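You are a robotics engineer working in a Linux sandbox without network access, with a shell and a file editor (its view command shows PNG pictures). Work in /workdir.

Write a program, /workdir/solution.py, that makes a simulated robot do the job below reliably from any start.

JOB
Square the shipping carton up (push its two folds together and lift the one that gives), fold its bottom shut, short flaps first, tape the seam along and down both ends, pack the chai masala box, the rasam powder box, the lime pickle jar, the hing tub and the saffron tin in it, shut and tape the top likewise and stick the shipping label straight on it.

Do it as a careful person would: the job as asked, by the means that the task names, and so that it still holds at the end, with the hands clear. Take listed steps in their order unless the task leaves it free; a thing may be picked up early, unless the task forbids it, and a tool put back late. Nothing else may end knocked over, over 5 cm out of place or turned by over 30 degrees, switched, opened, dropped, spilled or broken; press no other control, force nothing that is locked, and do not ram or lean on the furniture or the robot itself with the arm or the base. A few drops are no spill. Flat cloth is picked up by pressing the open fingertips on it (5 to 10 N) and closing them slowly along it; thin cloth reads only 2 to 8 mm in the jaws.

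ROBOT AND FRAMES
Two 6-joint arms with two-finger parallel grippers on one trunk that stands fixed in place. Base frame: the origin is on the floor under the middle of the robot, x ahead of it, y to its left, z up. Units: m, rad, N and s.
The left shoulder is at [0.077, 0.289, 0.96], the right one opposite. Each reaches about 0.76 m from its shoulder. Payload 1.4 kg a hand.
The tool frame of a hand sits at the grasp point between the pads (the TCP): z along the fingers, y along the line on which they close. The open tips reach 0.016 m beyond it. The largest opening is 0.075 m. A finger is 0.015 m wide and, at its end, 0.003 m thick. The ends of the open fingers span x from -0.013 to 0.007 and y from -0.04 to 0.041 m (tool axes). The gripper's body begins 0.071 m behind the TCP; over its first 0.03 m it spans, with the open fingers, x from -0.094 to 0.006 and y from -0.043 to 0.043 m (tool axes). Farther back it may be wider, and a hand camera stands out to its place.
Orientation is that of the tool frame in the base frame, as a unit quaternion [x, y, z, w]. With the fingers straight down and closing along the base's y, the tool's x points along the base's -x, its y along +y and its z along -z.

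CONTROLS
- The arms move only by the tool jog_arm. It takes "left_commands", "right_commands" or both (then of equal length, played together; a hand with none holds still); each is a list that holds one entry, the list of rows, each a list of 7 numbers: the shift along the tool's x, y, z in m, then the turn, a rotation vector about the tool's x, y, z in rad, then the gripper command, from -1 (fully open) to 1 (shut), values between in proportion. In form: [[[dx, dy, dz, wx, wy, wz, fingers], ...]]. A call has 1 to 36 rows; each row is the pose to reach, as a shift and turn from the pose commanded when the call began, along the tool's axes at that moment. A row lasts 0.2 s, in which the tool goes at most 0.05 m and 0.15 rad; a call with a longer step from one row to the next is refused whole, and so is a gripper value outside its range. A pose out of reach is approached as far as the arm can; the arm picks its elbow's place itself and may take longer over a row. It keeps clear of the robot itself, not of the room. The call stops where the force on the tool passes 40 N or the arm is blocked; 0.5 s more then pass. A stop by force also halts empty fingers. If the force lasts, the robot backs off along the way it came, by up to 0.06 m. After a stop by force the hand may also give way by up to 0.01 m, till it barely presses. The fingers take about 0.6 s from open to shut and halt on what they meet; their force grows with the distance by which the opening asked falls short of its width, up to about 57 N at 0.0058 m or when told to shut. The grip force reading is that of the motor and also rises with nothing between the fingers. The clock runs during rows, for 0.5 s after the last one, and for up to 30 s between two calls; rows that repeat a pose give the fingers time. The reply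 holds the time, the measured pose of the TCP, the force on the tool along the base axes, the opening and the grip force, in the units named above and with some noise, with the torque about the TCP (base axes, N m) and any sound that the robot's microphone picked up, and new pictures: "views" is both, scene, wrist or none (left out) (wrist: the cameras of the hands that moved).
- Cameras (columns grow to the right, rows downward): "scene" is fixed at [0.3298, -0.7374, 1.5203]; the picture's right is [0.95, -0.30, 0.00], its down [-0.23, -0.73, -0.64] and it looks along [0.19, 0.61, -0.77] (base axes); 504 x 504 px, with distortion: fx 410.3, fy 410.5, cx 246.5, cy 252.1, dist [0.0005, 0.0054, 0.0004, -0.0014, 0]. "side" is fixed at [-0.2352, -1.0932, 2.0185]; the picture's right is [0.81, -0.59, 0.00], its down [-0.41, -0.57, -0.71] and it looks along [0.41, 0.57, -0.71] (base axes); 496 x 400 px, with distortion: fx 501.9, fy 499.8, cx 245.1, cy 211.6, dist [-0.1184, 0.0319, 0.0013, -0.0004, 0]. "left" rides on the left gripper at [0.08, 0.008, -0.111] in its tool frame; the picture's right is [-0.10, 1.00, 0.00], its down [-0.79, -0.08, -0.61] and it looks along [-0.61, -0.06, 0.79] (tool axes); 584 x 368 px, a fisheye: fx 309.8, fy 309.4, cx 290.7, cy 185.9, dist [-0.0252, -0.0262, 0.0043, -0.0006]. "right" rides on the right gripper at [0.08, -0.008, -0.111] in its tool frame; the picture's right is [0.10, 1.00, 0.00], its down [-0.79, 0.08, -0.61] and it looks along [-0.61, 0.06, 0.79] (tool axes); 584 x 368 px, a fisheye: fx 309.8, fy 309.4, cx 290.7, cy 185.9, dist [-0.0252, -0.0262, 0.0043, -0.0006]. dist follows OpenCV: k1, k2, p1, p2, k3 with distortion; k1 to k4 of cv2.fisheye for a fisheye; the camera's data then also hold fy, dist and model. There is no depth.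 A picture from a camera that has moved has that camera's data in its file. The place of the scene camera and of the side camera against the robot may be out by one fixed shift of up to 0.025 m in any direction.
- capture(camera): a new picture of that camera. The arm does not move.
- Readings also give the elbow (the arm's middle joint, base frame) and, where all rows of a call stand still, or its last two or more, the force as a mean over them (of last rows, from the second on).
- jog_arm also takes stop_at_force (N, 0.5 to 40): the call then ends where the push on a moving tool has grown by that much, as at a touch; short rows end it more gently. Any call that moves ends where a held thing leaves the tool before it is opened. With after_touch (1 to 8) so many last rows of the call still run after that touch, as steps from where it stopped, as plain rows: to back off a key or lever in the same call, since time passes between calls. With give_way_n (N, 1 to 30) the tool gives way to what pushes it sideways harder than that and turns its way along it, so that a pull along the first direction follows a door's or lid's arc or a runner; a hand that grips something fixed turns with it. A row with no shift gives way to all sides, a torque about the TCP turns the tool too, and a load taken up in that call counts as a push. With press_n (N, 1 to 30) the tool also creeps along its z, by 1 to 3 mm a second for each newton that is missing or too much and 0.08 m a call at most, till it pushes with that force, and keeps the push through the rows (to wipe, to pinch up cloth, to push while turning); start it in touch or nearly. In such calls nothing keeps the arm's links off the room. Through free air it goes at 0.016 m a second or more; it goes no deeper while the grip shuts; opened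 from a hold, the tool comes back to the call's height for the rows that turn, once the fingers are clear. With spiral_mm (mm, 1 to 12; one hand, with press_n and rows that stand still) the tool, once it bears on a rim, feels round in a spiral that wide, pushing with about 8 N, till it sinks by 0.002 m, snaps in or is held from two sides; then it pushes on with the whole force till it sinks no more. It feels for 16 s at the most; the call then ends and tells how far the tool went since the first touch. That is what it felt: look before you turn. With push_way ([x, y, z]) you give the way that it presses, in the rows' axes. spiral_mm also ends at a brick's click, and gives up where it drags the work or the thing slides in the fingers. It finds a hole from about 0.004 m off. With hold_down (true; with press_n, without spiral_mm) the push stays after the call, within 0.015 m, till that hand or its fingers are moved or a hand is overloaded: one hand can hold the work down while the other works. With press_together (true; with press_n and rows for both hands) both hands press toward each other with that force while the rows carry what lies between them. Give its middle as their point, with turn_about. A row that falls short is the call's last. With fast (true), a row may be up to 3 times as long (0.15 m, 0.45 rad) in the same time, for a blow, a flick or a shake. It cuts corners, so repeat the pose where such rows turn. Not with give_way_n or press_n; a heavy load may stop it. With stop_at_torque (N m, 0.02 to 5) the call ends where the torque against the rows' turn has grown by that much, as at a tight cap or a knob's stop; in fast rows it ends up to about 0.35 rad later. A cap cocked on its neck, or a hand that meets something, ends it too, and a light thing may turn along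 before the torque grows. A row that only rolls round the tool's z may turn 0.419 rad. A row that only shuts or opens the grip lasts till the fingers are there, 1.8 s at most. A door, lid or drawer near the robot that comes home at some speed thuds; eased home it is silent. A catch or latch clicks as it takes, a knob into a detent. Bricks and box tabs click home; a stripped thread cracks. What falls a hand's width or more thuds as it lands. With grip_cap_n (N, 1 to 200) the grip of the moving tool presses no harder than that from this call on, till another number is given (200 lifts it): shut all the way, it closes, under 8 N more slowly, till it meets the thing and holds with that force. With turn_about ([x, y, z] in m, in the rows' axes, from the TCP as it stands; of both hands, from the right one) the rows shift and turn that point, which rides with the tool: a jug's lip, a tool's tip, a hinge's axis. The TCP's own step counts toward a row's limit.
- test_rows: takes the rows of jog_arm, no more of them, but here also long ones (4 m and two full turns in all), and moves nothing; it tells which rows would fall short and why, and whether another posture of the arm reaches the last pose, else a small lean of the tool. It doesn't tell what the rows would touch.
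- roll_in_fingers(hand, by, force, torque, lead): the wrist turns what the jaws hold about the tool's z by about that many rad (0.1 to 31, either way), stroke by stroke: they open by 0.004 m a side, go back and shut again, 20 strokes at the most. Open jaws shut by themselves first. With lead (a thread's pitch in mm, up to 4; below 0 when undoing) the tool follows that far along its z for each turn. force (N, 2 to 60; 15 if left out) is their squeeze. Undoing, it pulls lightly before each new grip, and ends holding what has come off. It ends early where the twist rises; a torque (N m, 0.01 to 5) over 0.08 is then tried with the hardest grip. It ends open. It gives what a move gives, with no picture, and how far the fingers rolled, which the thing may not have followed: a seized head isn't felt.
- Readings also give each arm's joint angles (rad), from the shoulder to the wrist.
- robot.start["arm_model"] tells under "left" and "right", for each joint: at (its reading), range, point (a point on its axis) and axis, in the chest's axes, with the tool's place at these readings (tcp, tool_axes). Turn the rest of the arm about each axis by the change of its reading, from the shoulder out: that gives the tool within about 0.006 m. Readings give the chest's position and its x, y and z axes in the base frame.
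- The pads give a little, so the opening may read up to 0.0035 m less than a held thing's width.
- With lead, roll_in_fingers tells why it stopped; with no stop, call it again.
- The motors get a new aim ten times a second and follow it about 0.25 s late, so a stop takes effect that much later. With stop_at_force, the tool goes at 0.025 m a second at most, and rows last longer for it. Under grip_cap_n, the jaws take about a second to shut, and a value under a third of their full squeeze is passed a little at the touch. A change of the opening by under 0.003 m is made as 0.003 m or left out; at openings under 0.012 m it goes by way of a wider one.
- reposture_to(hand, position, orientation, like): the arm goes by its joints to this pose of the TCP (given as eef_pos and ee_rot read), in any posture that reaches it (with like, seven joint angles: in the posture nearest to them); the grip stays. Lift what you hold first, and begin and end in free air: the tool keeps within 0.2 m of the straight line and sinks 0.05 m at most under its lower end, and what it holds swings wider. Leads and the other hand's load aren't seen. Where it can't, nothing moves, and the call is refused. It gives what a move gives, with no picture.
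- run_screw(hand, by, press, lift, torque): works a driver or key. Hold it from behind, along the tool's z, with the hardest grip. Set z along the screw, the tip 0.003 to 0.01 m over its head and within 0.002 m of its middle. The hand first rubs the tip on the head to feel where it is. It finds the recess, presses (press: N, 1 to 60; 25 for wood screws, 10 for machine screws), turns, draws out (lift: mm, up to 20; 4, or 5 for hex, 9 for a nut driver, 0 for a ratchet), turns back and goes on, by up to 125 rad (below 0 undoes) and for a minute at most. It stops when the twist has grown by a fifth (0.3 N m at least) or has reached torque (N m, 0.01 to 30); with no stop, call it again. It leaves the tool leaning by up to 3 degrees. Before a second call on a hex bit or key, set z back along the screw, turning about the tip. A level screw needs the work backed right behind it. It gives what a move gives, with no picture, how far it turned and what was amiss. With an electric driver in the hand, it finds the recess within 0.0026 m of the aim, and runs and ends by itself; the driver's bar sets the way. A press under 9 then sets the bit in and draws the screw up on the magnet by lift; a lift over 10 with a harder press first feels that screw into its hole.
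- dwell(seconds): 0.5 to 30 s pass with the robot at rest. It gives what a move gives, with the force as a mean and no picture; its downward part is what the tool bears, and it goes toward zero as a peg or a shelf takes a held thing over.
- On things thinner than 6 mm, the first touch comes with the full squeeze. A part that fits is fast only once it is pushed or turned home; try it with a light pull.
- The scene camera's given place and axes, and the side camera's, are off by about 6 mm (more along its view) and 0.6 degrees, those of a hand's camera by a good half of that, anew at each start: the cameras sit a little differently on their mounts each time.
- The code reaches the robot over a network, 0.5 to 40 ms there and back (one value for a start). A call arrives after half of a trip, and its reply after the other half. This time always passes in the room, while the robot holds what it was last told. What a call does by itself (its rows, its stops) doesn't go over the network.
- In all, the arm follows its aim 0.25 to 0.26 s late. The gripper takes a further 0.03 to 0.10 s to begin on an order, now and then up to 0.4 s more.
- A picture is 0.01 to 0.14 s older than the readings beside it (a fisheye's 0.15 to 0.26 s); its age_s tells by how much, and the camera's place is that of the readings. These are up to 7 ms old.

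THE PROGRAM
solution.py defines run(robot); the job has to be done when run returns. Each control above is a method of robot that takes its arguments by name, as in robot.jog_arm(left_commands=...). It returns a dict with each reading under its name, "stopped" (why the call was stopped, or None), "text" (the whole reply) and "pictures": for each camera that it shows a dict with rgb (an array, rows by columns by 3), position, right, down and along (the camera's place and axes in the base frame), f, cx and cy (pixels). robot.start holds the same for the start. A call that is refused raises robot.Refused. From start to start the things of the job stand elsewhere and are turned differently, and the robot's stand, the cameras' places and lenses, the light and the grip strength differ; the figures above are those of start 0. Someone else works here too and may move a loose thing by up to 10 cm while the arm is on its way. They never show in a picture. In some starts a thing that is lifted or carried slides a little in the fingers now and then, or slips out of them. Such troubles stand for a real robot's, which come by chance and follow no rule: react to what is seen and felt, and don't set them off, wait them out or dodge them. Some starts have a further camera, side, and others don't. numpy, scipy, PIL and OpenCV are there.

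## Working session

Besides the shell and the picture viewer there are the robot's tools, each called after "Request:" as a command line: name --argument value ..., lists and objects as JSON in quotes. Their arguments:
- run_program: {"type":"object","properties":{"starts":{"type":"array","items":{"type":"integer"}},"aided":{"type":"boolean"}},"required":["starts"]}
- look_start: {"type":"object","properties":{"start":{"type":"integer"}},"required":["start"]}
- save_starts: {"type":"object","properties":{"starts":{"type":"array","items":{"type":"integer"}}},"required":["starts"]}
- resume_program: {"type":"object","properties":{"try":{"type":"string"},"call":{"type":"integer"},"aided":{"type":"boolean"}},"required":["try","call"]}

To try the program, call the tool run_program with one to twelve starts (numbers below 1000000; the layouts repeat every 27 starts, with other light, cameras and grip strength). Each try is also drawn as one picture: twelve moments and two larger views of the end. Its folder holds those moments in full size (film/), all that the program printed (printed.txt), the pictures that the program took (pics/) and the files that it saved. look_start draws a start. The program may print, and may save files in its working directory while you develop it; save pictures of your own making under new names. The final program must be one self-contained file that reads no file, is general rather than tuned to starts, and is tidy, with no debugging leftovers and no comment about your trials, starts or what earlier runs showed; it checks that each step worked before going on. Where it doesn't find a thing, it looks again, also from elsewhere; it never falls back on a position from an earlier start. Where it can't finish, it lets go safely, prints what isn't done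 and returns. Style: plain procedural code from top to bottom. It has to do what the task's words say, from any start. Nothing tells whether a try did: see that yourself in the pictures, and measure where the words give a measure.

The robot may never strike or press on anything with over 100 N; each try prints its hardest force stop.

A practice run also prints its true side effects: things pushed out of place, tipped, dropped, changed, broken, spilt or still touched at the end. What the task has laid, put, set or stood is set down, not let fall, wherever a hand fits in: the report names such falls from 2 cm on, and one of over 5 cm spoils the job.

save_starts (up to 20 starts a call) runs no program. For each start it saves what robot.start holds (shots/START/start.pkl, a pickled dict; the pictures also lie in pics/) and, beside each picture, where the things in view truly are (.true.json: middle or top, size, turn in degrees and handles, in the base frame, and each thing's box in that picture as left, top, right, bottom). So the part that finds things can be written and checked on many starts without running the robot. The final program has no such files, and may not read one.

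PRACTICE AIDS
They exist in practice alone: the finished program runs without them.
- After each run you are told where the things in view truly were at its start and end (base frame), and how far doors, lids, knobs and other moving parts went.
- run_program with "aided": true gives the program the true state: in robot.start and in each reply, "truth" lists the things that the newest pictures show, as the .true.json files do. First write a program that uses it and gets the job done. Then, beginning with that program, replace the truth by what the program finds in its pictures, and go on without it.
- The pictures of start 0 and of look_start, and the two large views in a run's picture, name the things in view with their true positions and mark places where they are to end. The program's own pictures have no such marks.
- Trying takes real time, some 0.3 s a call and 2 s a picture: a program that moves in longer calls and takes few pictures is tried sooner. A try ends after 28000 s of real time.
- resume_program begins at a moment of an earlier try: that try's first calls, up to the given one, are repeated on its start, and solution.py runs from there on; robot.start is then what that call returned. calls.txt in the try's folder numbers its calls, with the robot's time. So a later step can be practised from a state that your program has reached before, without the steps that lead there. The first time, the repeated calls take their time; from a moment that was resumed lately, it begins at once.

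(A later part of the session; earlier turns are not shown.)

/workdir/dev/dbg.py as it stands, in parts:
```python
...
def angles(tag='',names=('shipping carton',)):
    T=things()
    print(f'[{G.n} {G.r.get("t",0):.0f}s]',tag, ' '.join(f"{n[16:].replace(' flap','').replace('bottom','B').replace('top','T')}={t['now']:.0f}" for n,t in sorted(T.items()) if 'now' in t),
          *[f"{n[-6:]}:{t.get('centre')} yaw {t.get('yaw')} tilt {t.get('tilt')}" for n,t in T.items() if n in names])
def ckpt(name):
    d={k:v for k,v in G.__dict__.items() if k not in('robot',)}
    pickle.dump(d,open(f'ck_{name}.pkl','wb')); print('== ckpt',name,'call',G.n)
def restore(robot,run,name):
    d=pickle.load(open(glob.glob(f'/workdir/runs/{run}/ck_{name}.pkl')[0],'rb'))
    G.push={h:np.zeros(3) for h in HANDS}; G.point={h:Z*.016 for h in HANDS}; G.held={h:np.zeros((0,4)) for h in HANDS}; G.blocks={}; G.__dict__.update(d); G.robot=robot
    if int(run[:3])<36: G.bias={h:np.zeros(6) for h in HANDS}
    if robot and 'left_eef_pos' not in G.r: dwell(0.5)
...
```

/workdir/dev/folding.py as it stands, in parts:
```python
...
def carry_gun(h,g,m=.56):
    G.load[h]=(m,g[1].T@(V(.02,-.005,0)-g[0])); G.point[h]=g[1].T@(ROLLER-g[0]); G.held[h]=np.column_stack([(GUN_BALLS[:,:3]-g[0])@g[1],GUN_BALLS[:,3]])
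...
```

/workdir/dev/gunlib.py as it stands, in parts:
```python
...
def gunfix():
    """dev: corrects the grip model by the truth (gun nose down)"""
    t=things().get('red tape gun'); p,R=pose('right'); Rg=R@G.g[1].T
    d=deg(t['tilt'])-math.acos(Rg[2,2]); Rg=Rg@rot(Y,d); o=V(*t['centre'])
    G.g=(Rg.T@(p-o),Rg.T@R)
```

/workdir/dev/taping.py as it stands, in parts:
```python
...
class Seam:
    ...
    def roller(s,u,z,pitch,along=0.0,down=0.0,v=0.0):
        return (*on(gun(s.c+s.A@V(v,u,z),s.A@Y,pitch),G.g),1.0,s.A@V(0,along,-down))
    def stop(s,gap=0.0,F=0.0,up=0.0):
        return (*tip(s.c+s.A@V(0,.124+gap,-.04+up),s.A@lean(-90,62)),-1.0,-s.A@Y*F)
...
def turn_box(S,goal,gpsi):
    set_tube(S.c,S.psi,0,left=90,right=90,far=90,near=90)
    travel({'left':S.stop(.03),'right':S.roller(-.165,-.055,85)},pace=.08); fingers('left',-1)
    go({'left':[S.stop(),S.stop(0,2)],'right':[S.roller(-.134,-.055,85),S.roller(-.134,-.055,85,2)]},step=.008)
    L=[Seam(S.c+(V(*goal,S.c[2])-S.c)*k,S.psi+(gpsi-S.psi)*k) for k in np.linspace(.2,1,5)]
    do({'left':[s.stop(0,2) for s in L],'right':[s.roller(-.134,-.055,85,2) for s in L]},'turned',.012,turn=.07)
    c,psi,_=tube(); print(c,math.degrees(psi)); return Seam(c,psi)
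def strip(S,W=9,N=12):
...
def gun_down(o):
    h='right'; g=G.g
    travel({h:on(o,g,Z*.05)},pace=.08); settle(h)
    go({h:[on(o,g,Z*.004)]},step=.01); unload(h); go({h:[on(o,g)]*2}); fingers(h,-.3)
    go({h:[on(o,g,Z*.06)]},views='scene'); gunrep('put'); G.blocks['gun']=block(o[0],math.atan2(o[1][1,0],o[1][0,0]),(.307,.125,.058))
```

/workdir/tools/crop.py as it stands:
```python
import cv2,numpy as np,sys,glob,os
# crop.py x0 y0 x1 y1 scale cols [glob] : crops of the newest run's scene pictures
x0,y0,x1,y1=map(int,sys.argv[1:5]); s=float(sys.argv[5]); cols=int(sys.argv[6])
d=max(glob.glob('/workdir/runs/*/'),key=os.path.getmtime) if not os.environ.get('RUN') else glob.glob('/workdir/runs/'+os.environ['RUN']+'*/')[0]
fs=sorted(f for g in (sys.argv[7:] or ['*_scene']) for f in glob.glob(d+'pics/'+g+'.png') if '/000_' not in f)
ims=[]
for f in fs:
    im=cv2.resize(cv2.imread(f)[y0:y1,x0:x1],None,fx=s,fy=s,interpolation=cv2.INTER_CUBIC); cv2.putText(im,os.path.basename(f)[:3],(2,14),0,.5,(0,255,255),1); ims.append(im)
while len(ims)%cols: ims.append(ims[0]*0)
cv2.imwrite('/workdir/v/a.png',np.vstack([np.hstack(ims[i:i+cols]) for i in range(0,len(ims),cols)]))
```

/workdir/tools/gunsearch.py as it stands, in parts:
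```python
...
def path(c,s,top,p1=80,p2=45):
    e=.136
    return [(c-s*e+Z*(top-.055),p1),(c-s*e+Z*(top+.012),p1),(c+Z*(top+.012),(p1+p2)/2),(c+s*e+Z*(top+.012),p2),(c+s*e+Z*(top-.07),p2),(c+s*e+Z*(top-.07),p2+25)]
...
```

```bash
cd /workdir && cat dev/tipping.py dev/folding.py dev/taping.py
```

```text
from gunlib import *
SIDE={'left':1.0,'right':-1.0}
def clamp_pose(h,c,A,th,o,gap=0.0,a=40,dl=10):
    B=A@rot(Y,deg(th)); s=SIDE[h]
    return tip(c+B@o+A@V(0,s*(.124+gap),0), B@rot(Y,deg(dl-90))@lean(-90*s,a,180))
def tip_over(c,psi,far,low,o,goal,gpsi,F=8):
    A=rot(Z,psi); u=A@Y
    at=lambda c,A,th,gap=0.0,up=0: {h:clamp_pose(h,c+Z*up,A,th,o,gap) for h in HANDS}
    def run(S,**kw): go({h:[s[h] for s in S] for h in HANDS},**kw)
    swing(at(c,A,0,.06,.04),grip=-0.6)
    run([at(c,A,0,.02)]); settle(*HANDS)
    run([at(c,A,0,0)],step=.008); bear({h:-SIDE[h]*F*u for h in HANDS},rows=5,views='scene'); angles('clamped')
    for h in HANDS: report(h)
    S=[]
    for th in (0,15,30,45,60,75,90):
        k=th/90; B=rot(Z,psi+(gpsi-psi)*k)
        p=c+(V(*goal,0)-c)*k; p[2]=TABLE+far*math.sin(deg(th))+low*math.cos(deg(th))+.02
        S.append(at(p,B,th))
    u=B@Y
    run(S[:4],step=.02,turn=.09,views='scene'); angles('45')
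    run(S[4:],step=.02,turn=.09,push={h:-SIDE[h]*F*u for h in HANDS},views='scene'); angles('90')
    for h in HANDS: report(h)
    p[2]-=.024
    run([at(p,B,90)]*2,step=.008,views='scene'); angles('down')
    bear({h:0*u for h in HANDS},rows=4)
    run([at(p,B,90,.03),at(p,B,90,.06,.08)],step=.02,views='scene'); angles('free')
def flap_way(pivot,psi,back,high,goal,gpsi,tau0,tau1,tau2,yaw,roll):
    """pivot: middle of the far lower edge; the upper flap's hinge lies back and high from it."""
    def at(p,ps,th,tau,bend=None,dz=0,off=0,g=1.0):
        A=rot(Z,ps); H=p+A@rot(Y,deg(th))@V(-back,0,high)+Z*dz
        B=A@rot(Y,deg(90-tau)); R=B@rot(Z,deg(yaw))@lean(0,90,roll)
        F=A@rot(Y,deg(90-tau if bend is None else bend))
        return tip(H-F@X*.085+(B@V(.028,0,off) if g>.65 or off else B@X*.014+F@X*.014),R,g)
    a=at(pivot,psi,0,tau0,0,0,.012,-1.0)
    reach=[(a[0]-rot(Z,psi)@X*.06,a[1],-1.0),a]
    pinch=[at(pivot,psi,0,tau0,(90-tau0)*.6,0,.01,.2),at(pivot,psi,0,tau0,None,0,0,.7),at(pivot,psi,0,tau0)]
    drag=[at(pivot+(goal-pivot)*k,psi+(gpsi-psi)*k,th,tau0+(tau1-tau0)*k,None,-.004*k) for k,th in ((.1,4),(.3,12),(.5,21),(.75,32),(1,42))]
    over=[at(goal,gpsi,th,tau1+(tau2-tau1)*(th-42)/48,th+2,-.008,0,g) for th,g in ((48,.6),(55,.4),(62,.2),(70,0),(80,-.2),(88,-.4))]
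    return reach,pinch,drag,over
def raise_by_flap(h,*a):
    reach,pinch,drag,over=flap_way(*a)
    print('margins',[round(rate(h,w,G.blocks.keys()-{'table'})[0],2) for w in (reach,pinch,drag,over)])
    travel({h:reach[0]},grip=-1.0); go({h:reach[1:]},step=.02)
    go({h:pinch+pinch[-1:]*2},step=.008,views='scene'); report(h,'pinch'); angles('pinch')
    go({h:drag},step=.015,views='scene'); report(h); angles('42')
    go({h:over[:3]},step=.012,views='scene'); report(h); angles('62')
    go({h:over[3:]},step=.012,views='scene'); report(h); angles('88')
    go({h:[(aim(h)[0]+Z*.025-X*.01,aim(h)[1],-.8),(aim(h)[0]+Z*.05-X*.03,aim(h)[1],-.8)]},step=.015,views='scene'); angles('free')
from tipping import *
def short_pose(h,c,psi,ph,a,pitch,d=.06,out=0.0,dv=0.0,roll=0):
    """c: middle of the rim"""
    A=rot(Z,psi); s=SIDE[h]; f=deg(ph); n=V(0,s*math.cos(f),math.sin(f)); t=V(0,-s*math.sin(f),math.cos(f))
    return tip(c+A@(V(dv,s*.12,-.004)+t*d+n*(.006+out)), A@lean(-90*s,a,roll)@rot(X,deg(pitch)*s*(1 if roll==0 else -1)))
def long_pose(h,c,psi,side,ph,a,pitch,d=.06,out=0.0,du=0.0,roll=0):
    """side +1: far flap. out>0: outer face, <0: inner face"""
    A=rot(Z,psi); s=SIDE[h]; f=deg(ph); n=V(side*math.cos(f),0,math.sin(f)); t=V(-side*math.sin(f),0,math.cos(f))
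    return tip(c+A@(V(side*.085,du,0)+t*d+n*out), A@lean(-90*s,a,roll)@rot(X,deg(pitch)*s*(1 if roll==0 else -1)))
def both(L,**kw): go({h:[s[h] for s in L] for h in HANDS},**kw)
def tube():
    snap('side'); T=things(); snap('scene'); T.update(things())
    l,r=(V(*T[f'shipping carton {n} wall']['centre']) for n in HANDS); c=(l+r)/2+Z*.051
    return c, math.atan2((l-r)[1],(l-r)[0])-math.pi/2
def short_push(h,c,psi,ph,M,d=.06,**k):
    s=SIDE[h]; f=deg(ph); n=rot(Z,psi)@V(0,s*math.cos(f),math.sin(f))
    return (*short_pose(h,c,psi,ph,d=d,**k),1.0,-n*M/d)
def panel(mid,along,up,length,height):
    return mid+up*height/2, np.column_stack([along,np.cross(up,along),up]), V(length,.004,height)/2
def sides(c,psi,skew=0.0):
    """name: (hinge middle, outward normal, length); skew = short walls' turn against square"""
    v,u=rot(Z,psi)@X,rot(Z,psi)@Y; w,n=rot(Z,psi+skew)@X,rot(Z,psi+skew)@Y
    return {'left':(c+u*.12-Z*.004,n,.17),'right':(c-u*.12-Z*.004,-n,.17),'far':(c+w*.085,v,.24),'near':(c-w*.085,-v,.24)}
def set_tube(c,psi,skew=0.0,**ang):
    G.blocks.pop('carton',None)
    for k,(m,n,L) in sides(c,psi,skew).items():
        f=deg(ang.get(k,0)); al=np.cross(Z,n)
        G.blocks['wall '+k]=panel(m,al,-Z,L,m[2]-TABLE); G.blocks['flap '+k]=panel(m,al,Z*math.cos(f)-n*math.sin(f),L,.085)
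def tube():
    snap('side'); T=things(); snap('scene'); T.update(things())
    l,r=(V(*T[f'shipping carton {n} wall']['centre']) for n in HANDS); c=(l+r)/2+Z*.051
    return c, math.atan2((l-r)[1],(l-r)[0])-math.pi/2, deg(T['shipping carton left wall']['now']-90)
def pinch_pose(name,c,psi,skew,ph,extra=0.0,pitch=20,d=.06,dv=0.0,g=1.0,down=0.0):
    m,n,L=sides(c,psi,skew)[name]; s=SIDE[name]; w=np.cross(n,Z)*s
    B=np.column_stack([w,np.cross(Z,w),Z])
    return (*tip(m+w*dv+rot(w,s*deg(ph))@Z*d, rot(w,s*deg(ph+extra))@B@lean(0,pitch)),g,-Z*down)
def bridge_pose(h,c,psi,up,u=-.072,dv=0.0,pitch=0,a=50,F=0):
    s=SIDE[h]; A=rot(Z,psi); R=A@rot(Y,-deg(pitch))@lean(-90*s,a,180)
    return c+A@V(dv,s*u,up)-R@V(-.013,0,.016),R,1.0,-Z*F
def long_pinch(h,c,psi,ph,extra,a,roll,u,d=.06,g=1.0,down=0.0):
    s=SIDE[h]; A=rot(Z,psi)
    return (*tip(c+A@(V(.087,s*u,0)+rot(Y,-deg(ph))@Z*d),A@rot(Y,-deg(ph+extra))@lean(-90*s,a,roll)),g,-Z*down)
GUN_BALLS=np.array([(x,-.019,0,.017) for x in (-.14,-.11,-.08,-.05,-.02)]+[(.039+.028*math.cos(a),.008+.028*math.sin(a),z,.026) for a in np.arange(6)*1.047 for z in (-.006,.006)]+[(.1415,-.0505,z,.012) for z in (-.018,0,.018)]+[(.105,-.03,z,.018) for z in (-.012,.012)])
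def carry_gun(h,g,m=.56):
    G.load[h]=(m,g[1].T@(V(.02,-.005,0)-g[0])); G.point[h]=g[1].T@(ROLLER-g[0]); G.held[h]=np.column_stack([(GUN_BALLS[:,:3]-g[0])@g[1],GUN_BALLS[:,3]])
def unload(h):
    G.load[h]=None; G.point[h]=Z*.016; G.held[h]=np.zeros((0,4))
def long_push(h,c,psi,side,ph,M,a,pitch,d=.06,out=0.0,du=0.0,roll=0):
    f=deg(ph); n=rot(Z,psi)@V(side*math.cos(f),0,math.sin(f))
    return (*long_pose(h,c,psi,side,ph,a,pitch,d,out+.006,du,roll),1.0,-n*M/d)
def hold_pose(c,psi,u,up,F=0,g=-1.0,a=42,dv=0.0,yaw=0):
    A=rot(Z,psi); return (*tip(c+A@V(dv,u,.002+up),A@lean(-90+yaw,a)),g,-Z*F)
def press_pose(h,c,psi,u,x,z,F=0*Z,g=-1.0,a=42,yaw=0,pitch=0):
    A=rot(Z,psi); s=SIDE[h]; return (*tip(c+A@V(x,u,z),A@rot(Y,-deg(pitch))@lean(-90*s+yaw,a)),g,A@F)
def long_pinch(h,c,psi,ph,extra,a,roll,u,d=.06,g=1.0,down=0.0,side=1):
    s=SIDE[h]; A=rot(Z,psi)
    return (*tip(c+A@(V(.086*side,s*u,0)+rot(Y,-side*deg(ph))@Z*d),A@rot(Y,-side*deg(ph+extra))@lean(-90*s,a,roll)),g,-Z*down)
def do(L,tag,step=.012,**kw):
    go(L,step=step,views='scene',**kw); angles(tag)
    for h in L: report(h)
sw=lambda L:{h:[s[h] for s in L] for h in HANDS}
def tube():
    T={}
    for n in ('side','scene'): snap(n); T.update(things())
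    t=T['shipping carton']; psi=deg((t['yaw']+180)%180-90); sk=deg(T['shipping carton left wall']['now']-90) if 'shipping carton left wall' in T else 0
    if all(f'shipping carton {n} wall' in T for n in HANDS):
        l,r=(V(*T[f'shipping carton {n} wall']['centre']) for n in HANDS); return (l+r)/2+Z*.051, math.atan(-(l-r)[0]/(l-r)[1]), sk
    return V(*t['centre'])+Z*.051+rot(Z,psi+sk)@X*.085*(1 if t['yaw']<0 else -1),psi,sk
def crease_short(goal):
    h='right'; ang={'far':-5}
    for name,e0,pitch in (('right',0,28),('left',15,30)):
        c,psi,sk=tube(); print(c,psi,sk); set_tube(c,psi,sk,**ang); goal=V(*goal[:2],c[2])
        at=lambda ph,ex,k,m=0,**kw: pinch_pose(name,c+(goal-c)*m,psi*(1-m),sk*k,ph,ex,pitch,d=kw.pop('d',.055),**kw)
        travel({h:at(0,e0,1,d=.115)},grip=-1.0)
        do({h:[at(0,e0,1,g=-1),at(0,e0,1,g=0),at(0,e0/2,1,g=.7),at(0,0,1),at(0,0,1),at(0,0,1,1,down=-1),at(0,0,1,1,down=3)]},'pinch',.01,turn=.08)
        do({h:[at(5,10,.8,1,down=5),at(20,14,.4,1,down=6),at(35,14,0,1,down=6),at(45,14,0,1,down=6)]},'45',.01,turn=.08)
        do({h:[at(25,0,0,1,down=1),at(22,0,0,1,g=0),at(22,0,0,1,d=.125,g=0)]},'free',.01,turn=.08)
        ang[name]=22
def fold_short():
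    c,psi,sk=tube(); print(c,psi,sk); set_tube(c,psi,0,left=25,right=25,far=-5)
    def at(ph,M=.2,**k):
        s={h:short_push(h,c,psi,ph,M,a=42,pitch=-22,**k) for h in HANDS}
        p,R,g,F=s['right']; s['right']=(*tip(p+R[:,2]*.016,rot(Z,psi)@rot(Y,-deg(4))@lean(90,42,180)),g,F); return s
    travel(at(25,0,out=.04),grip=1.0)
    do(sw([at(25,0),at(35,.1),at(45,.15),at(60),at(75),at(90),at(105),at(80,.05),at(60,0),at(45,0,out=.02)]),'free')
def fold_long():
    c,psi,sk=tube(); print(c,psi,sk); set_tube(c,psi,0,left=52,right=52,far=-5)
    lp=lambda ph,ex,**k: long_pinch('left',c,psi,ph,ex,70,0,.09,**k)
    travel({'left':lp(0,10,d=.12)},grip=-.6)
    do({'left':[lp(0,10,g=-.6),lp(0,10,g=.2),lp(-2,4,g=.7),lp(-3,0,down=1),lp(-3,0,down=4)]},'pinch')
    br=lambda up,**k: bridge_pose('right',c,psi,up,dv=-.024,pitch=2,a=46,**k)
    do({'right':[br(.085,u=.03),br(.085),br(.05,F=1),br(-.006,F=5)]},'bridge')
    do({'left':[lp(5,10,down=5),lp(25,8,down=6),lp(42,8,down=6)]},'45',turn=.08)
    do({'right':[br(.04),br(.11,u=-.05)]},'unbridge')
    do({'left':[lp(50,8,down=6)]},'58',turn=.08); set_tube(c,psi,0,left=90,right=90,far=58)
    def fp(ph,F,out=0):
        f=deg(ph); A=rot(Z,psi); return (*tip(c+A@V(.085-.05*math.sin(f),-.07,.05*math.cos(f)+.003+out),A@lean(70,45,30)),1.0,A@V(-.3*math.cos(f),0,-1)*F)
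    travel({'right':fp(58,0,.04)},grip=1.0)
    do({'right':[fp(58,0),fp(58,4)]},'on')
    p,R=aim('left')
    do({'left':[(p,R,.4,0*Z),(p,R,.4),(p+rot(Z,psi)@V(0,.06,.025),R,.4)]},'left off')
    do({'right':[fp(75,7),fp(90,10),fp(90,13)]},'far shut')
    c0=c; c,psi,sk=tube(); print(c,psi,sk); set_tube(c,psi,0,left=90,right=90,far=90)
    lp=lambda ph,ex,**k: long_pinch('left',c,psi,ph,ex,78,0,.09,side=-1,**k)
    a=lp(0,0,g=0); off=rot(Z,psi)@V(0,.06,.03)
    travel({'left':(a[0]+off,a[1])},grip=-.3)
    do({'left':[lp(0,5,g=-.3),lp(0,5,g=.4),lp(3,5,g=.7),lp(8,8,down=1),lp(8,8,down=1),lp(25,8,down=2),lp(52,8,down=2)]},'52',turn=.08)
    a=lp(28,0,g=.2)
    do({'left':[lp(28,0),a,(a[0]+off,a[1],.2)]},'free')
    set_tube(c,psi,0,left=90,right=90,far=90,near=28)
    pr=lambda x,z,F=0*Z: press_pose('left',c,psi,.06,x,z,F,a=54)
    travel({'left':pr(-.04,.11)},grip=-1.0)
    do({'left':[pr(-.04,.066),pr(-.02,.066,V(2,0,-1)),pr(0,.055,V(3,0,-3)),pr(.004,.04,V(3,0,-4)),pr(.004,.02,V(2,0,-7)),pr(0,.002,V(0,0,-12)),pr(0,.002,V(0,0,-18))]},'shut')
    do({'right':[fp(90,0,.01),fp(90,0,.06)]},'right off')
class Flap:
    """poses for one flap"""
    def __init__(s,name,c,psi,skew,tilt,off=0.0):
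        s.m,s.n,L=sides(c,psi,skew)[name]; s.k=np.cross(s.n,Z); s.tilt=tilt
        s.way=s.k*np.sign(s.k@rot(Z,psi)@(X if name in HANDS else -Y)); s.m=s.m-s.way*off
    def at(s,ph,th,w=0.0,d=.055,M=0.0,down=0.0,up=0.0,tilt=None,g=None):
        R=rot(s.k,deg(th))@lean(math.degrees(math.atan2(s.way[1],s.way[0])),s.tilt if tilt is None else tilt)
        F=rot(s.k,deg(ph)); p=s.m+F@Z*d-rot(s.k,deg(th))@s.n*max(0,w/2-.002)+Z*up
        return (*tip(p,R),1-w/.0375 if g is None else g,-F@s.n*M/d-Z*down)
def fold_flap(h,f,f2,last,M,e0=0,bend=47,extra=12,between_=None,tilt2=None,edge=.003):
    travel({h:f.at(0,e0,d=.115)},grip=-.6)
    go({h:[f.at(0,e0,g=-.6),f.at(0,e0/2,g=.3),f.at(0,0,g=.7),f.at(0,0),f.at(0,0)]},step=.012,turn=.08); report(h,'pinch')
    if G.r[h+'_grasp_force']<30: fingers(h,.7); fingers(h,1.0); report(h,'again')
    f=f2
    go({h:[f.at(0,0,down=3)]},step=.01,turn=.08)
    if between_: between_(0)
    do({h:[f.at(5,5+extra*.7,down=5),f.at(20,20+extra,down=6),f.at(bend-10,bend-10+extra,down=6)]},'bent',.01,turn=.08)
    if between_: between_(1)
    b=bend+8; t2=f.tilt if tilt2 is None else tilt2
    do({h:[f.at(bend,bend+extra,down=5),f.at(b,b,M=M*.7,down=1),f.at(b,b-12,.018,M=M*.7),f.at(b+3,b-30,.034,M=M*.7,up=edge/2),f.at(b+7,0,.052,M=M*.7,up=edge,tilt=t2)]},'rolled',.01,turn=.1)
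    do({h:[f.at(75,0,.058,M=M*.85,up=edge,tilt=t2,d=.052),f.at(last,0,.058,M=M,up=edge,tilt=t2,d=.05),f.at(last,0,.058,M=M,up=edge,tilt=t2,d=.05,down=1)]},'down')
    do({h:[f.at(70,0,.058,M=M*.4,up=edge,tilt=t2),f.at(50,0,.058,up=edge,tilt=t2,d=.06),f.at(50,0,.058,up=.07,tilt=t2,d=.06)]},'free',.02)
def close_flaps(goal):
    ang={'far':-5}
    for name,e0,pitch in (('right',0,28),('left',15,30)):
        c,psi,sk=tube(); print(c,psi,sk); set_tube(c,psi,sk,**ang)
        fold_flap('right',Flap(name,c,psi,sk,pitch),Flap(name,V(*goal[:2],c[2]),0,sk*.5,pitch),102,.22,e0)
        ang[name]=52
    c,psi,sk=tube(); print(c,psi,sk); set_tube(c,psi,0,**ang); ckpt('short')
    br=lambda up,u=-.067,**k: bridge_pose('right',c,psi,up,u,dv=-.026,pitch=2,a=47,**k)
    def bridge(i):
        if i==0:
            travel({'right':br(.09,-.05)},grip=1.0); do({'right':[br(.08,-.075),br(.05,-.072,F=1),br(-.006,F=5)]},'bridge')
        else: do({'right':[br(.04),br(.11,u=-.05)]},'unbridge')
    f=Flap('far',c,psi,0,70,.09); fold_flap('left',f,f,90,.4,bend=52,extra=8,between_=bridge,tilt2=58,edge=.007)
    c,psi,sk=tube(); print(c,psi,sk); set_tube(c,psi,0,left=90,right=90,far=48); ckpt('far')
    f=Flap('near',c,psi,0,78,.09); fold_flap('left',f,f,90,.4,bend=50,extra=8,tilt2=58,edge=.007)
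def close_long():
    c,psi,sk=tube(); print(c,psi,sk); set_tube(c,psi,0,left=52,right=52,far=-5)
    br=lambda up,u=-.067,**k: bridge_pose('right',c,psi,up,u,dv=-.026,pitch=2,a=47,**k)
    def bridge(i):
        if i==0:
            do({'right':[br(.09,.03),br(.08,-.075),br(.05,-.072,F=1),br(-.006,F=5)]},'bridge')
        else: do({'right':[br(.04),br(.11,u=-.05)]},'unbridge')
    f=Flap('far',c,psi,0,70,.09); fold_flap('left',f,f,90,.4,bend=52,extra=8,between_=bridge,tilt2=58,edge=.007)
    c,psi,sk=tube(); print(c,psi,sk); set_tube(c,psi,0,left=90,right=90,far=48); ckpt('far')
    f=Flap('near',c,psi,0,78,.09); fold_flap('left',f,f,90,.4,bend=52,extra=8,tilt2=58,edge=.007)
def pinch(h,f,e0=0):
    travel({h:f.at(0,e0,d=.115)},grip=-.6)
    go({h:[f.at(0,e0,g=-.6),f.at(0,e0/2,g=.3),f.at(0,0,g=.7),f.at(0,0),f.at(0,0)]},step=.012,turn=.08); report(h,'pinch')
    if G.r[h+'_grasp_force']<30: fingers(h,.7); fingers(h,1.0); report(h,'again')
def close_long():
    c,psi,sk=tube(); print(c,psi,sk); set_tube(c,psi,0,left=52,right=52,far=-5); A=rot(Z,psi)
    br=lambda up,u=-.067,**k: bridge_pose('right',c,psi,up,u,dv=-.026,pitch=2,a=47,**k)
    f=Flap('far',c,psi,0,70,.09); h='left'
    pinch(h,f); go({h:[f.at(0,0,down=3)]})
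    do({'right':[br(.09,.03),br(.08,-.075),br(.05,-.072,F=1),br(-.006,F=5)]},'bridge')
    do({h:[f.at(5,11,down=5),f.at(20,28,down=6),f.at(40,45,down=5)]},'bent',.01,turn=.08)
    do({'right':[br(.04),br(.11,u=-.05)]},'unbridge')
    do({h:[f.at(55,57,down=4),f.at(70,70,down=4)]},'70',.01,turn=.08); set_tube(c,psi,0,left=90,right=90,far=70)
    def fp(ph,F,out=0):
        a=deg(ph); return (*tip(c+A@V(.085-.058*math.sin(a),-.035,.058*math.cos(a)+.003+out),A@lean(70,40,20)),1.0,-A@V(math.cos(a),0,math.sin(a))*F)
    print(rate('right',[fp(70,0,.04),fp(90,0)],first=22))
    travel({'right':fp(70,0,.04)},grip=1.0)
    do({'right':[fp(72,0),fp(76,7)]},'on')
    p,R=aim(h)
    do({h:[(p,R,.65,0*Z),(p,R,.65),(p,R,.65),(p+A@V(0,.06,.008),R,.65)]},'left off')
    do({'right':[fp(90,10),fp(90,18)]},'far shut')
    c,psi,sk=tube(); print(c,psi,sk); set_tube(c,psi,0,left=90,right=90,far=90); ckpt('far')
    f=Flap('near',c,psi,0,78,.09); pinch(h,f); M=.4; edge=.007; t2=56; b=62
    do({h:[f.at(5,11,down=3),f.at(20,28,down=4),f.at(45,50,down=4),f.at(b,b,M=M*.7)]},'bent',.01,turn=.08)
    do({h:[f.at(b,b-12,.018,M=M*.7),f.at(b+3,b-30,.034,M=M*.7,up=edge/2),f.at(b+7,0,.06,M=M*.8,up=edge,tilt=t2)]},'rolled',.01,turn=.1)
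    do({h:[f.at(80,0,.075,M=M,up=edge,tilt=t2,d=.05),press_pose(h,c,psi,.085,0,.003,-Z*16,a=t2),press_pose(h,c,psi,.085,0,.003,-Z*18,a=t2)]},'down')
    do({'right':[fp(90,0,.01),fp(90,0,.06)]},'right off')
def close_long():
    c,psi,sk=tube(); print(c,psi,sk); set_tube(c,psi,0,left=52,right=52,far=-5); A=rot(Z,psi)
    br=lambda up,u=-.067,dv=-.026,a=47,**k: bridge_pose('right',c,psi,up,u,dv=dv,pitch=2,a=a,**k)
    f=Flap('far',c,psi,0,70,.09); h='left'
    pinch(h,f); go({h:[f.at(0,0,down=3)]})
    do({'right':[br(.09,.03),br(.08,-.075),br(.05,-.072,F=1),br(-.006,F=5)]},'bridge')
    do({h:[f.at(5,11,down=5),f.at(20,28,down=6),f.at(40,45,down=5)]},'bent',.01,turn=.08)
    do({'right':[br(.04),br(.11,u=-.03)]},'unbridge')
    do({h:[f.at(55,57,down=4),f.at(72,72,down=4)]},'70',.01,turn=.08)
    a=f.at(38,38,g=.3)
    do({h:[f.at(38,38),a,(a[0]+A@V(0,.06,.03),a[1],.3)]},'free',.01,turn=.1); set_tube(c,psi,0,left=90,right=90,far=38); ckpt('far')
    f=Flap('near',c,psi,0,78,.09); pinch(h,f)
    do({h:[f.at(5,11,down=3),f.at(20,28,down=4),f.at(45,50,down=4),f.at(68,68,down=4)]},'bent',.01,turn=.08)
    bar=lambda up,F=0,dv=.008: br(up,-.025,dv,50,F=F)
    do({'right':[bar(.11,0,.015),bar(.075,0,.015),bar(.05,3,.015),bar(.025,6),bar(.018,9)]},'bar')
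    p,R=aim(h)
    do({h:[(p,R,.65,0*Z),(p,R,.65),(p,R,.65),(p+A@V(0,.06,.008),R,.65)]},'left off')
    do({'right':[bar(0,12,.003),bar(-.002,15,.003)]},'down'); set_tube(c,psi,0,left=90,right=90,far=90,near=90)
    c1,psi1,sk=tube(); print(c1,psi1,sk)
    pr=lambda z,F=0: press_pose(h,c1,psi1,.085,0,z,-Z*F,a=54)
    travel({h:pr(.04)},grip=-1.0)
    do({h:[pr(.004),pr(.002,18)]},'hold')
    do({'right':[bar(.01),bar(.1)]},'right off')
def close_long():
    c,psi,sk=tube(); print(c,psi,sk); set_tube(c,psi,0,left=52,right=52,far=-5); A=rot(Z,psi)
    br=lambda up,u=-.067,dv=-.026,a=47,**k: bridge_pose('right',c,psi,up,u,dv=dv,pitch=2,a=a,**k)
    bar=lambda up,dv,F=0: br(up,-.025,dv,50,F=F)
    f=Flap('far',c,psi,0,70,.09); h='left'
    pinch(h,f); go({h:[f.at(0,0,down=3)]})
    do({'right':[br(.09,.03),br(.08,-.075),br(.05,-.072,F=1),br(-.006,F=5)]},'bridge')
    do({h:[f.at(5,11,down=5),f.at(20,28,down=6),f.at(40,45,down=5)]},'bent',.01,turn=.08)
    do({'right':[br(.04),br(.09,u=-.04)]},'unbridge')
    do({h:[f.at(55,57,down=4),f.at(64,64,down=4)],'right':[bar(.08,0),bar(.07,.031)]},'64',.01,turn=.08); settle('right')
    def leave():
        p,R=aim(h); do({h:[(p,R,.65,0*Z),(p,R,.65),(p,R,.65),(p+A@V(0,.06,.012),R,.65)]},'left off')
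    do({'right':[bar(.04,.031,1),bar(.03,.031,6)]},'bar'); leave()
    do({'right':[bar(.01,.033,8),bar(.002,.036,10)]},'far shut')
    c,psi,sk=tube(); print(c,psi,sk); set_tube(c,psi,0,left=90,right=90,far=90); ckpt('far')
    f=Flap('near',c,psi,0,78,.09); pinch(h,f)
    do({h:[f.at(5,11,down=3),f.at(20,28,down=4),f.at(50,55,down=4)]},'bent',.01,turn=.08)
    do({'right':[bar(.04,.036,2),bar(.085,.036),bar(.08,.002)]},'lifted'); go({h:[f.at(64,64,down=4)]},step=.01,turn=.08); settle('right')
    do({'right':[bar(.055,.002,1),bar(.04,.002,5),bar(.03,.002,11)]},'bar'); leave()
    do({'right':[bar(.01,0,14),bar(0,0,16)]},'down'); set_tube(c,psi,0,left=90,right=90,far=90,near=90)
    c1,psi1,sk=tube(); print(c1,psi1,sk)
    pr=lambda z,F=0: press_pose(h,c1,psi1,.085,0,z,-Z*F,a=54)
    travel({h:pr(.04)},grip=-1.0)
    do({h:[pr(.004),pr(.002,18)]},'hold')
    do({'right':[bar(.01,0),bar(.1,0)]},'right off')
from folding import *
class Seam:
    def __init__(s,c,psi): s.c,s.psi,s.A=c,psi,rot(Z,psi)
    def roller(s,u,z,pitch,along=0.0,down=0.0,v=0.0):
        return (*on(gun(s.c+s.A@V(v,u,z),s.A@Y,pitch),G.g),1.0,s.A@V(0,along,-down))
    def stop(s,gap=0.0,F=0.0,up=0.0):
        return (*tip(s.c+s.A@V(0,.124+gap,-.04+up),s.A@lean(-90,62)),-1.0,-s.A@Y*F)
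    def vee(s,gap=0.0,k=0.0):
        R=s.A@lean(-90,45,-90); return s.c+s.A@V(0,.122,0)+R[:,2]*(.004-gap),R,-.07,s.A@V(0,-8,-6)*k
    def hook(s,gap=0.0,k=0.0):
        R=s.A@lean(-108,46,-90); return s.c+s.A@V(.045,-.122,gap)+R@V(.003,-.008,.01),R,1.0,s.A@V(0,5,-7.5)*k
    def pad(s,gap=0.0,N=0.0,H=0.0):
        R=s.A@lean(-145,42,-90); return s.c+s.A@V(.05,.0,.002+gap)-R@V(0,-.0375,.016),R,-1.0,s.A@V(0,H,-N)
    def where(s):
        p,R=pose('right'); return s.A.T@(p+R@G.point['right']-s.c)
def roll(S,L,tag,step=.008,**kw):
    go({'right':L},step=step,turn=.08,**kw); print(f'[{G.n}]',tag,(S.where()*1000).round(0),G.r['right_force']); return 'rip' in G.r['text']
def tack(S):
    at=S.roller
    go({'right':[at(-.16,.05,85),at(-.10,.04,85)]},step=.02); settle('right')
    roll(S,[at(-.10,.014,85),at(-.10,.014,85,0,5),at(-.10,.014,85,0,10),at(-.10,.014,85,0,10),at(-.01,.014,100,2,10)],'tack',views='scene')
    roll(S,[at(-.01,.014,135,0,7),at(-.01,.018,150,0,7),at(-.01,.018,150,0,7)],'cut')
    roll(S,[at(-.01,.02,150),at(-.02,.05,140),at(-.1,.06,100),at(-.17,.04,85)],'off',.02,views='scene')
def turn_box(S,goal,gpsi):
    set_tube(S.c,S.psi,0,left=90,right=90,far=90,near=90)
    travel({'left':S.stop(.03),'right':S.roller(-.165,-.055,85)},pace=.08); fingers('left',-1)
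    go({'left':[S.stop(),S.stop(0,2)],'right':[S.roller(-.134,-.055,85),S.roller(-.134,-.055,85,2)]},step=.008)
    L=[Seam(S.c+(V(*goal,S.c[2])-S.c)*k,S.psi+(gpsi-S.psi)*k) for k in np.linspace(.2,1,5)]
    do({'left':[s.stop(0,2) for s in L],'right':[s.roller(-.134,-.055,85,2) for s in L]},'turned',.012,turn=.07)
    c,psi,_=tube(); print(c,math.degrees(psi)); return Seam(c,psi)
def strip(S,W=9,N=12):
    at=S.roller; set_tube(S.c,S.psi,0,left=90,right=90,far=90,near=90)
    go({'left':[S.stop(.03),S.stop(.04,0,.05)],'right':[at(-.155,-.06,85)]*2},step=.015); 
    travel({'left':S.pad(.03)},grip=-1.0); settle('left','right'); G.point['left']=V(0,-.0375,.016)
    go({'left':[S.pad(.002),S.pad(0,N/2),S.pad(0,N),S.pad(0,N)]},step=.01); report('left'); pad=S.pad
    c,psi,_=tube(); S=Seam(c,psi); at=S.roller; S.pad=pad; print(c,psi)
    def both(R,L,tag,**kw):
        go({'right':R,'left':L},step=.008,turn=.08,**kw); print(f'[{G.n}]',tag,(S.where()*1000).round(0),G.r['right_force']); report('left')
    both([at(-.138,-.06,85),at(-.134,-.06,85,1)]+[at(-.134,-.06,85,W*k) for k in (.4,.7,1,1)],[S.pad(0,N)]*2+[S.pad(0,N,-W*k*.35) for k in (.4,.7,1,1)],'on wall',views='scene'); angles()
    roll(S,[at(-.134,-.018,82,W,-1)],'wall',views='scene'); angles()
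    both([at(-.134,-.016,82,W/2),at(-.136,-.012,80),at(-.14,-.008,80)],[S.pad(0,N,-W*.17),S.pad(0,N)],'ease')
    roll(S,[at(-.138,.024,74),at(-.095,.024,74),at(-.095,.014,74,0,5),at(-.095,.014,74,0,10),at(-.07,.014,72,1,10),at(0,.014,65,1,10)],'corner',views='scene'); angles()
    roll(S,[at(.05,.014,55,1,10),at(.10,.014,44,1,10)],'top',views='scene')
    roll(S,[at(.10,.014,42,0,4),at(.105,.024,42),at(.148,.02,40,v=-.008),at(.148,-.03,40,v=-.008)],'over',views='scene'); angles()
    both([at(.134,-.03,40,-W*k,v=-.008) for k in (.1,.4,.7,1,1)],[S.pad(0,N,W*k*.35) for k in (.1,.4,.7,1,1)],'on wall 2',views='scene'); angles()
    roll(S,[at(.134,-.065,40,-W,1,v=-.008)],'down',views='scene'); angles()
    both([at(.134,-.062,40,-W/2),at(.136,-.062,40),at(.145,-.062,40)],[S.pad(0,N,W*.17),S.pad(0,N)],'ease')
    roll(S,[at(.17,-.05,50),at(.17,.09,70)],'off',.015,views='scene')
    go({'left':[S.pad(0,N/2),S.pad(),S.pad(.04)]},step=.02); G.point['left']=Z*.016; travel({'left':(V(.42,.2,1.0),lean(-30,45))},grip=-1.0)
    roll(S,[at(0,.06,70),at(-.15,.03,70)],'back',.02,views='scene')
    return S
def gun_down(o):
    h='right'; g=G.g
    travel({h:on(o,g,Z*.05)},pace=.08); settle(h)
    go({h:[on(o,g,Z*.004)]},step=.01); unload(h); go({h:[on(o,g)]*2}); fingers(h,-.3)
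    go({h:[on(o,g,Z*.06)]},views='scene'); gunrep('put'); G.blocks['gun']=block(o[0],math.atan2(o[1][1,0],o[1][0,0]),(.307,.125,.058))
```

View /workdir/start0/pics/000_scene.png

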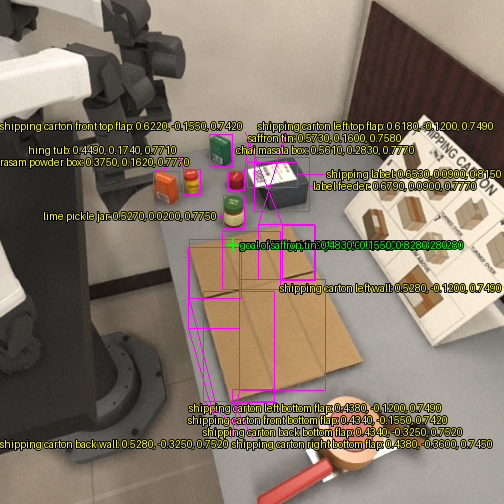

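```bash
cd /workdir && cat runs/050_start5/solution.py; cat > solution.py <<'EOF'
import sys; sys.path.insert(0, '/workdir/dev')
from taping import *
def run(robot):
    restore(robot,'058_start5','turned'); S=Seam(*G.box); gunfix(); carry_gun('right',G.g,.36)
    S=strip(S); G.box=(S.c,S.psi); ckpt('taped')
    S=turn_box(S,(.45,-.12),0); G.box=(S.c,S.psi)
    go({'left':[S.stop(.03),S.stop(.04,0,.08)],'right':[S.roller(-.16,-.055,85),S.roller(-.17,.03,85)]},step=.015)
    gun_down((V(.52,-.56,.769),rot(Z,deg(40)))); ckpt('down'); angles()
EOF
```

```text
import sys; sys.path.insert(0, '/workdir/dev')
from folding import *
def run(robot):
    restore(robot,'049_start5','shut'); world5()
    dwell(.5)
    for h in HANDS: resync(h)
    c,psi=V(.4488,-.1338,.927),.0698; set_tube(c,psi,0,left=90,right=90,far=90,near=90)
    pr=lambda z,F=0: press_pose('left',c,psi,.085,0,z,-Z*F,a=54)
    do({'left':[pr(.008,4),pr(.004,8),pr(.002,10),pr(.002,12)]},'hold')
    h='right'
    o=(V(.488,-.522,.769),rot(Z,deg(10))); g=grasp(-.05,15,0)
    travel({h:on(o,g,Z*.1)},grip=-0.3)
    go({h:[on(o,g,Z*.04)]}); settle(h); go({h:[on(o,g)]},step=.015); settle(h)
    fingers(h,1.0); report(h,'grip')
    carry_gun(h,g)
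    go({h:[on(o,g,Z*.02)]*2},step=.01)
    o=(V(.52,-.56,.769),rot(Z,deg(40)))
    go({h:[on(o,g,Z*.02)]*2},step=.02,turn=.08); report(h,'turned')
    go({h:[on(o,g,Z*.004)]},step=.01); unload(h); go({h:[on(o,g)]*2}); fingers(h,-.3)
    go({h:[on(o,g,Z*.08)]},views='scene'); gunrep('put')
    t=things()['red tape gun']; o=(V(*t['centre'])+V(.001,.004,0),rot(Z,deg(t['yaw'])))
    G.blocks['gun']=block(o[0],deg(t['yaw']),(.307,.125,.058))
    g=grasp(-.052,30,1)
    travel({h:on(o,g,Z*.1)}); print(G.q[h])
    go({h:[on(o,g,Z*.04)]}); settle(h); go({h:[on(o,g)]},step=.015); settle(h)
    fingers(h,1.0); report(h,'grip'); G.blocks.pop('gun')
    carry_gun(h,g); G.g=g
    go({h:[on(o,g,Z*.05)]*2},step=.01,views='scene'); report(h,'lift'); gunrep('lift')
    A=rot(Z,psi); s=A@Y
    travel({h:on(gun(c+A@V(0,-.17,-.05),s,85),g)},pace=.08,views='both'); report(h,'up'); gunrep('up'); angles('up')
    print(gun(c+A@V(0,-.17,-.05),s,85))
    G.box=(c,psi)
    ckpt('gun')
```

Request:
resume_program --try "058_start5" --call 135 --aided true

```text
start 5: the program ran to its end; ended at 399 s after 34 calls; force stops 0; side effects: none; picture: runs/062_start5/film.png
truly, at the start (base frame, m): shipping carton middle [0.478, -0.105, 0.742], turned -90.0 degrees; chai masala box middle [0.479, 0.19, 0.777], turned -68.0 degrees; shipping carton inside top [0.433, -0.105, 0.828], turned -90.0 degrees; rasam powder box middle [0.333, 0.112, 0.777], turned 81.0 degrees; lime pickle jar middle [0.588, 0.282, 0.775], turned -138.0 degrees; hing tub middle [0.658, 0.027, 0.771], turned -71.0 degrees; saffron tin middle [0.469, 0.352, 0.758], turned 96.0 degrees; shipping label middle [0.603, 0.14, 0.815], turned -90.0 degrees; shipping carton left bottom flap middle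 [0.388, -0.07, 0.749], turned to 0.0 degrees (shut 90.0, open 0.0); shipping carton front bottom flap middle [0.384, -0.105, 0.742], turned to 0.0 degrees (shut 90.0, open 0.0); shipping carton left wall middle [0.478, -0.07, 0.749], turned to 2.0 degrees (shut 90.0, open 0.0); shipping carton back bottom flap middle [0.384, -0.275, 0.752], turned to 0.0 degrees (shut 90.0, open 0.0); shipping carton right bottom flap middle [0.388, -0.31, 0.745], turned to -0.0 degrees (shut 90.0, open 0.0); shipping carton back wall middle [0.478, -0.275, 0.752], turned to 178.0 degrees (shut 90.0, open 0.0); label feeder middle [0.629, 0.14, 0.777], turned -90.0 degrees; shipping carton left top flap middle [0.568, -0.07, 0.749], turned to 0.0 degrees (shut 90.0, open 0.0)
truly, at the end (base frame, m): shipping carton middle [0.361, -0.115, 0.876], turned -86.0 degrees; chai masala box middle [0.479, 0.19, 0.777], turned -68.0 degrees; shipping carton inside top [0.447, -0.11, 0.921], turned -86.0 degrees; rasam powder box middle [0.322, 0.137, 0.777], turned 82.0 degrees; lime pickle jar middle [0.588, 0.282, 0.775], turned -138.0 degrees; hing tub middle [0.658, 0.027, 0.771], turned -71.0 degrees; saffron tin middle [0.469, 0.352, 0.758], turned 96.0 degrees; shipping label middle [0.603, 0.14, 0.815], turned -90.0 degrees; red tape gun middle [0.517, -0.563, 0.769], turned 40.0 degrees; shipping carton left wall middle [0.439, 0.011, 0.876], turned to 89.5 degrees (shut 90.0, open 0.0); shipping carton left bottom flap middle [0.442, -0.032, 0.923], turned to 89.9 degrees (shut 90.0, open 0.0); shipping carton front bottom flap middle [0.404, -0.113, 0.927], turned to 90.1 degrees (shut 90.0, open 0.0); shipping carton back bottom flap middle [0.491, -0.108, 0.927], turned to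 90.1 degrees (shut 90.0, open 0.0); shipping carton left top flap middle [0.439, 0.011, 0.787], turned to -0.0 degrees (shut 90.0, open 0.0); shipping carton back wall middle [0.534, -0.105, 0.876], turned to 90.5 degrees (shut 90.0, open 0.0); shipping carton right bottom flap middle [0.453, -0.189, 0.923], turned to 89.9 degrees (shut 90.0, open 0.0)
truly, parts that move: shipping carton left bottom flap turns from 90 (shut) to 0 (open) degrees: 0 at the start, 0 to 89.9 on the way, 89.9 at the end; shipping carton front bottom flap turns from 90 (shut) to 0 (open) degrees: 0 at the start, 0 to 90.2 on the way, 90.1 at the end; shipping carton left wall turns from 90 (shut) to 0 (open) degrees: 2 at the start, 2 to 89.5 on the way, 89.5 at the end; shipping carton back bottom flap turns from 90 (shut) to 0 (open) degrees: 0 at the start, 0 to 90.2 on the way, 90.1 at the end; shipping carton right bottom flap turns from 90 (shut) to 0 (open) degrees: -0 at the start, -0 to 89.9 on the way, 89.9 at the end; shipping carton back wall turns from 90 (shut) to 0 (open) degrees: 178 at the start, 90.5 to 178 on the way, 90.5 at the end; shipping carton left top flap turns from 90 (shut) to 0 (open) degrees: 0 at the start, 0 to 0 on the way, -0 at the end; shipping carton right wall turns from 90 (shut) to 0 (open) degrees: 89.5 at the start, 89.5 to 89.5 on the way, 89.5 at the end
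.] [-5.6, 0.9, -8.8]
[145 338s]  l p [ 0.449 -0.018  0.911] err [-10.   2.  -4.] rot [-0.9  1.5 -0.9] F [1.5, 0.3, 14.7] w 0.0751 0.7
   note 146 ['heard: rip, rip, rip']
[146] corner [-9.  5. 11.] [3.7, -1.6, 5.5]
[146 345s]  back B=90 back T=-3 back wall=90 front B=90 left B=90 left wall=90 right B=90 carton:[0.379, -0.177, 0.876] yaw -32.0 tilt 90
   note 147 ['heard: rip, rip, rip']
[147] top [-2. 99. 12.] [1.2, -1.2, 5.9]
[148] over [ -4. 143. -20.] [-0.1, -0.4, -1.7]
[148 354s]  back B=90 back T=-3 back wall=90 front B=90 left B=90 left wall=90 right B=90 carton:[0.379, -0.177, 0.876] yaw -32.0 tilt 90
   note 149 ['heard: snap, rip']
[149] on wall 2 [ -5. 124. -20.] [-10.0, 7.7, -2.0]
[149 356s]  l p [ 0.45  -0.02   0.911] err [-8. -0. -5.] rot [-1.1  1.7 -0.2] F [1.1, -0.6, 11.3] w 0.0751 0.2
[149 356s]  back B=90 back T=-0 back wall=90 front B=90 left B=90 left wall=90 right B=90 carton:[0.389, -0.182, 0.876] yaw -29.0 tilt 90
   note 150 ['heard: rip']
[150] down [ -4. 124. -56.] [-9.8, 4.0, -2.0]
[150 357s]  back B=90 back T=-0 back wall=90 front B=90 left B=90 left wall=90 right B=90 carton:[0.39, -0.183, 0.876] yaw -29.0 tilt 90
[151] ease [  5. 138. -53.] [1.4, -5.0, -6.1]
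[151 359s]  l p [ 0.452 -0.019  0.911] err [-7.  0. -5.] rot [-1.3  1.6  0.2] F [1.6, -1.0, 13.2] w 0.0751 0.2
   note 152 ['heard: snap']
[152] off [  0. 168.  99.] [-2.7, -1.9, -8.5]
[155] back [  -6. -145.   38.] [-6.0, -0.6, -9.9]
== ckpt taped call 155
   stopped: None ["left hand out of reach, approached as far as the arm can: row 20 (row 20: the arm would meet the robot's body; short by 0.005 m and 0.0 rad)"]
   note 156 ["left hand out of reach, approached as far as the arm can: row 20 (row 20: the arm would meet the robot's body; short by 0.005 m and 0.0 rad)"]
[159 382s] turned back B=90 back wall=90 front B=90 left B=90 left T=-0 left wall=90 right B=90 carton:[0.363, -0.117, 0.876] yaw -86.0 tilt 90
[159 382s]  l p [0.45  0.028 0.89 ] err [-0. 10. -4.] rot [2.4 0.6 1.8] F [-4.6, 2.5, 0.0] w 0.0751 0.0
[159 382s]  r p [ 0.454 -0.265  1.078] err [-3.  3.  6.] rot [ 1.9 -1.2  1.2] F [4.2, -1.7, -1.7] w 0.0219 59.1
[ 0.4468 -0.1118  0.927 ] 4.0
   gun put {'centre': [0.517, -0.563, 0.769], 'size': [0.307, 0.125, 0.058], 'yaw': 40.0, 'tilt': 0, 'foot_top_z': [0.74, 0.798], 'handles': [[0.457, -0.636, 0.769]]}
== ckpt down call 169
[169 399s]  back B=90 back wall=90 front B=90 left B=90 left T=-0 left wall=90 right B=90 carton:[0.361, -0.115, 0.876] yaw -86.0 tilt 90
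```

```bash
cd /workdir && head -20 runs/062_start5/printed.txt; python3 tools/crop.py 120 150 400 400 1.0 5
```

```text
[140 332s]  l p [ 0.45  -0.018  0.911] err [-9.  2. -5.] rot [-0.8  1.5 -0.3] F [3.7, -1.0, 16.6] w 0.0751 0.7
[ 0.4274 -0.1055  0.927 ] 1.0297442586766545
[143] on wall [  -1. -122.  -56.] [9.5, -5.3, -2.9]
[143 335s]  l p [ 0.452 -0.018  0.911] err [-7.  2. -4.] rot [-0.9  1.4 -0.3] F [-5.3, 2.5, 13.3] w 0.0751 0.9
[143 335s]  back B=90 back T=-3 back wall=90 front B=90 left B=90 left wall=90 right B=90 carton:[0.383, -0.178, 0.876] yaw -31.0 tilt 90
   note 144 ['heard: rip']
[144] wall [  -7. -118.  -15.] [8.0, -5.2, -8.0]
[144 336s]  back B=90 back T=-3 back wall=90 front B=90 left B=90 left wall=90 right B=90 carton:[0.379, -0.177, 0.876] yaw -32.0 tilt 90
[145] ease [  -0. -140.    5.] [-5.6, 0.9, -8.8]
[145 338s]  l p [ 0.449 -0.018  0.911] err [-10.   2.  -4.] rot [-0.9  1.5 -0.9] F [1.5, 0.3, 14.7] w 0.0751 0.7
   note 146 ['heard: rip, rip, rip']
[146] corner [-9.  5. 11.] [3.7, -1.6, 5.5]
[146 345s]  back B=90 back T=-3 back wall=90 front B=90 left B=90 left wall=90 right B=90 carton:[0.379, -0.177, 0.876] yaw -32.0 tilt 90
   note 147 ['heard: rip, rip, rip']
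[147] top [-2. 99. 12.] [1.2, -1.2, 5.9]
[148] over [ -4. 143. -20.] [-0.1, -0.4, -1.7]
[148 354s]  back B=90 back T=-3 back wall=90 front B=90 left B=90 left wall=90 right B=90 carton:[0.379, -0.177, 0.876] yaw -32.0 tilt 90
   note 149 ['heard: snap, rip']
[149] on wall 2 [ -5. 124. -20.] [-10.0, 7.7, -2.0]
[149 356s]  l p [ 0.45  -0.02   0.911] err [-8. -0. -5.] rot [-1.1  1.7 -0.2] F [1.1, -0.6, 11.3] w 0.0751 0.2
```

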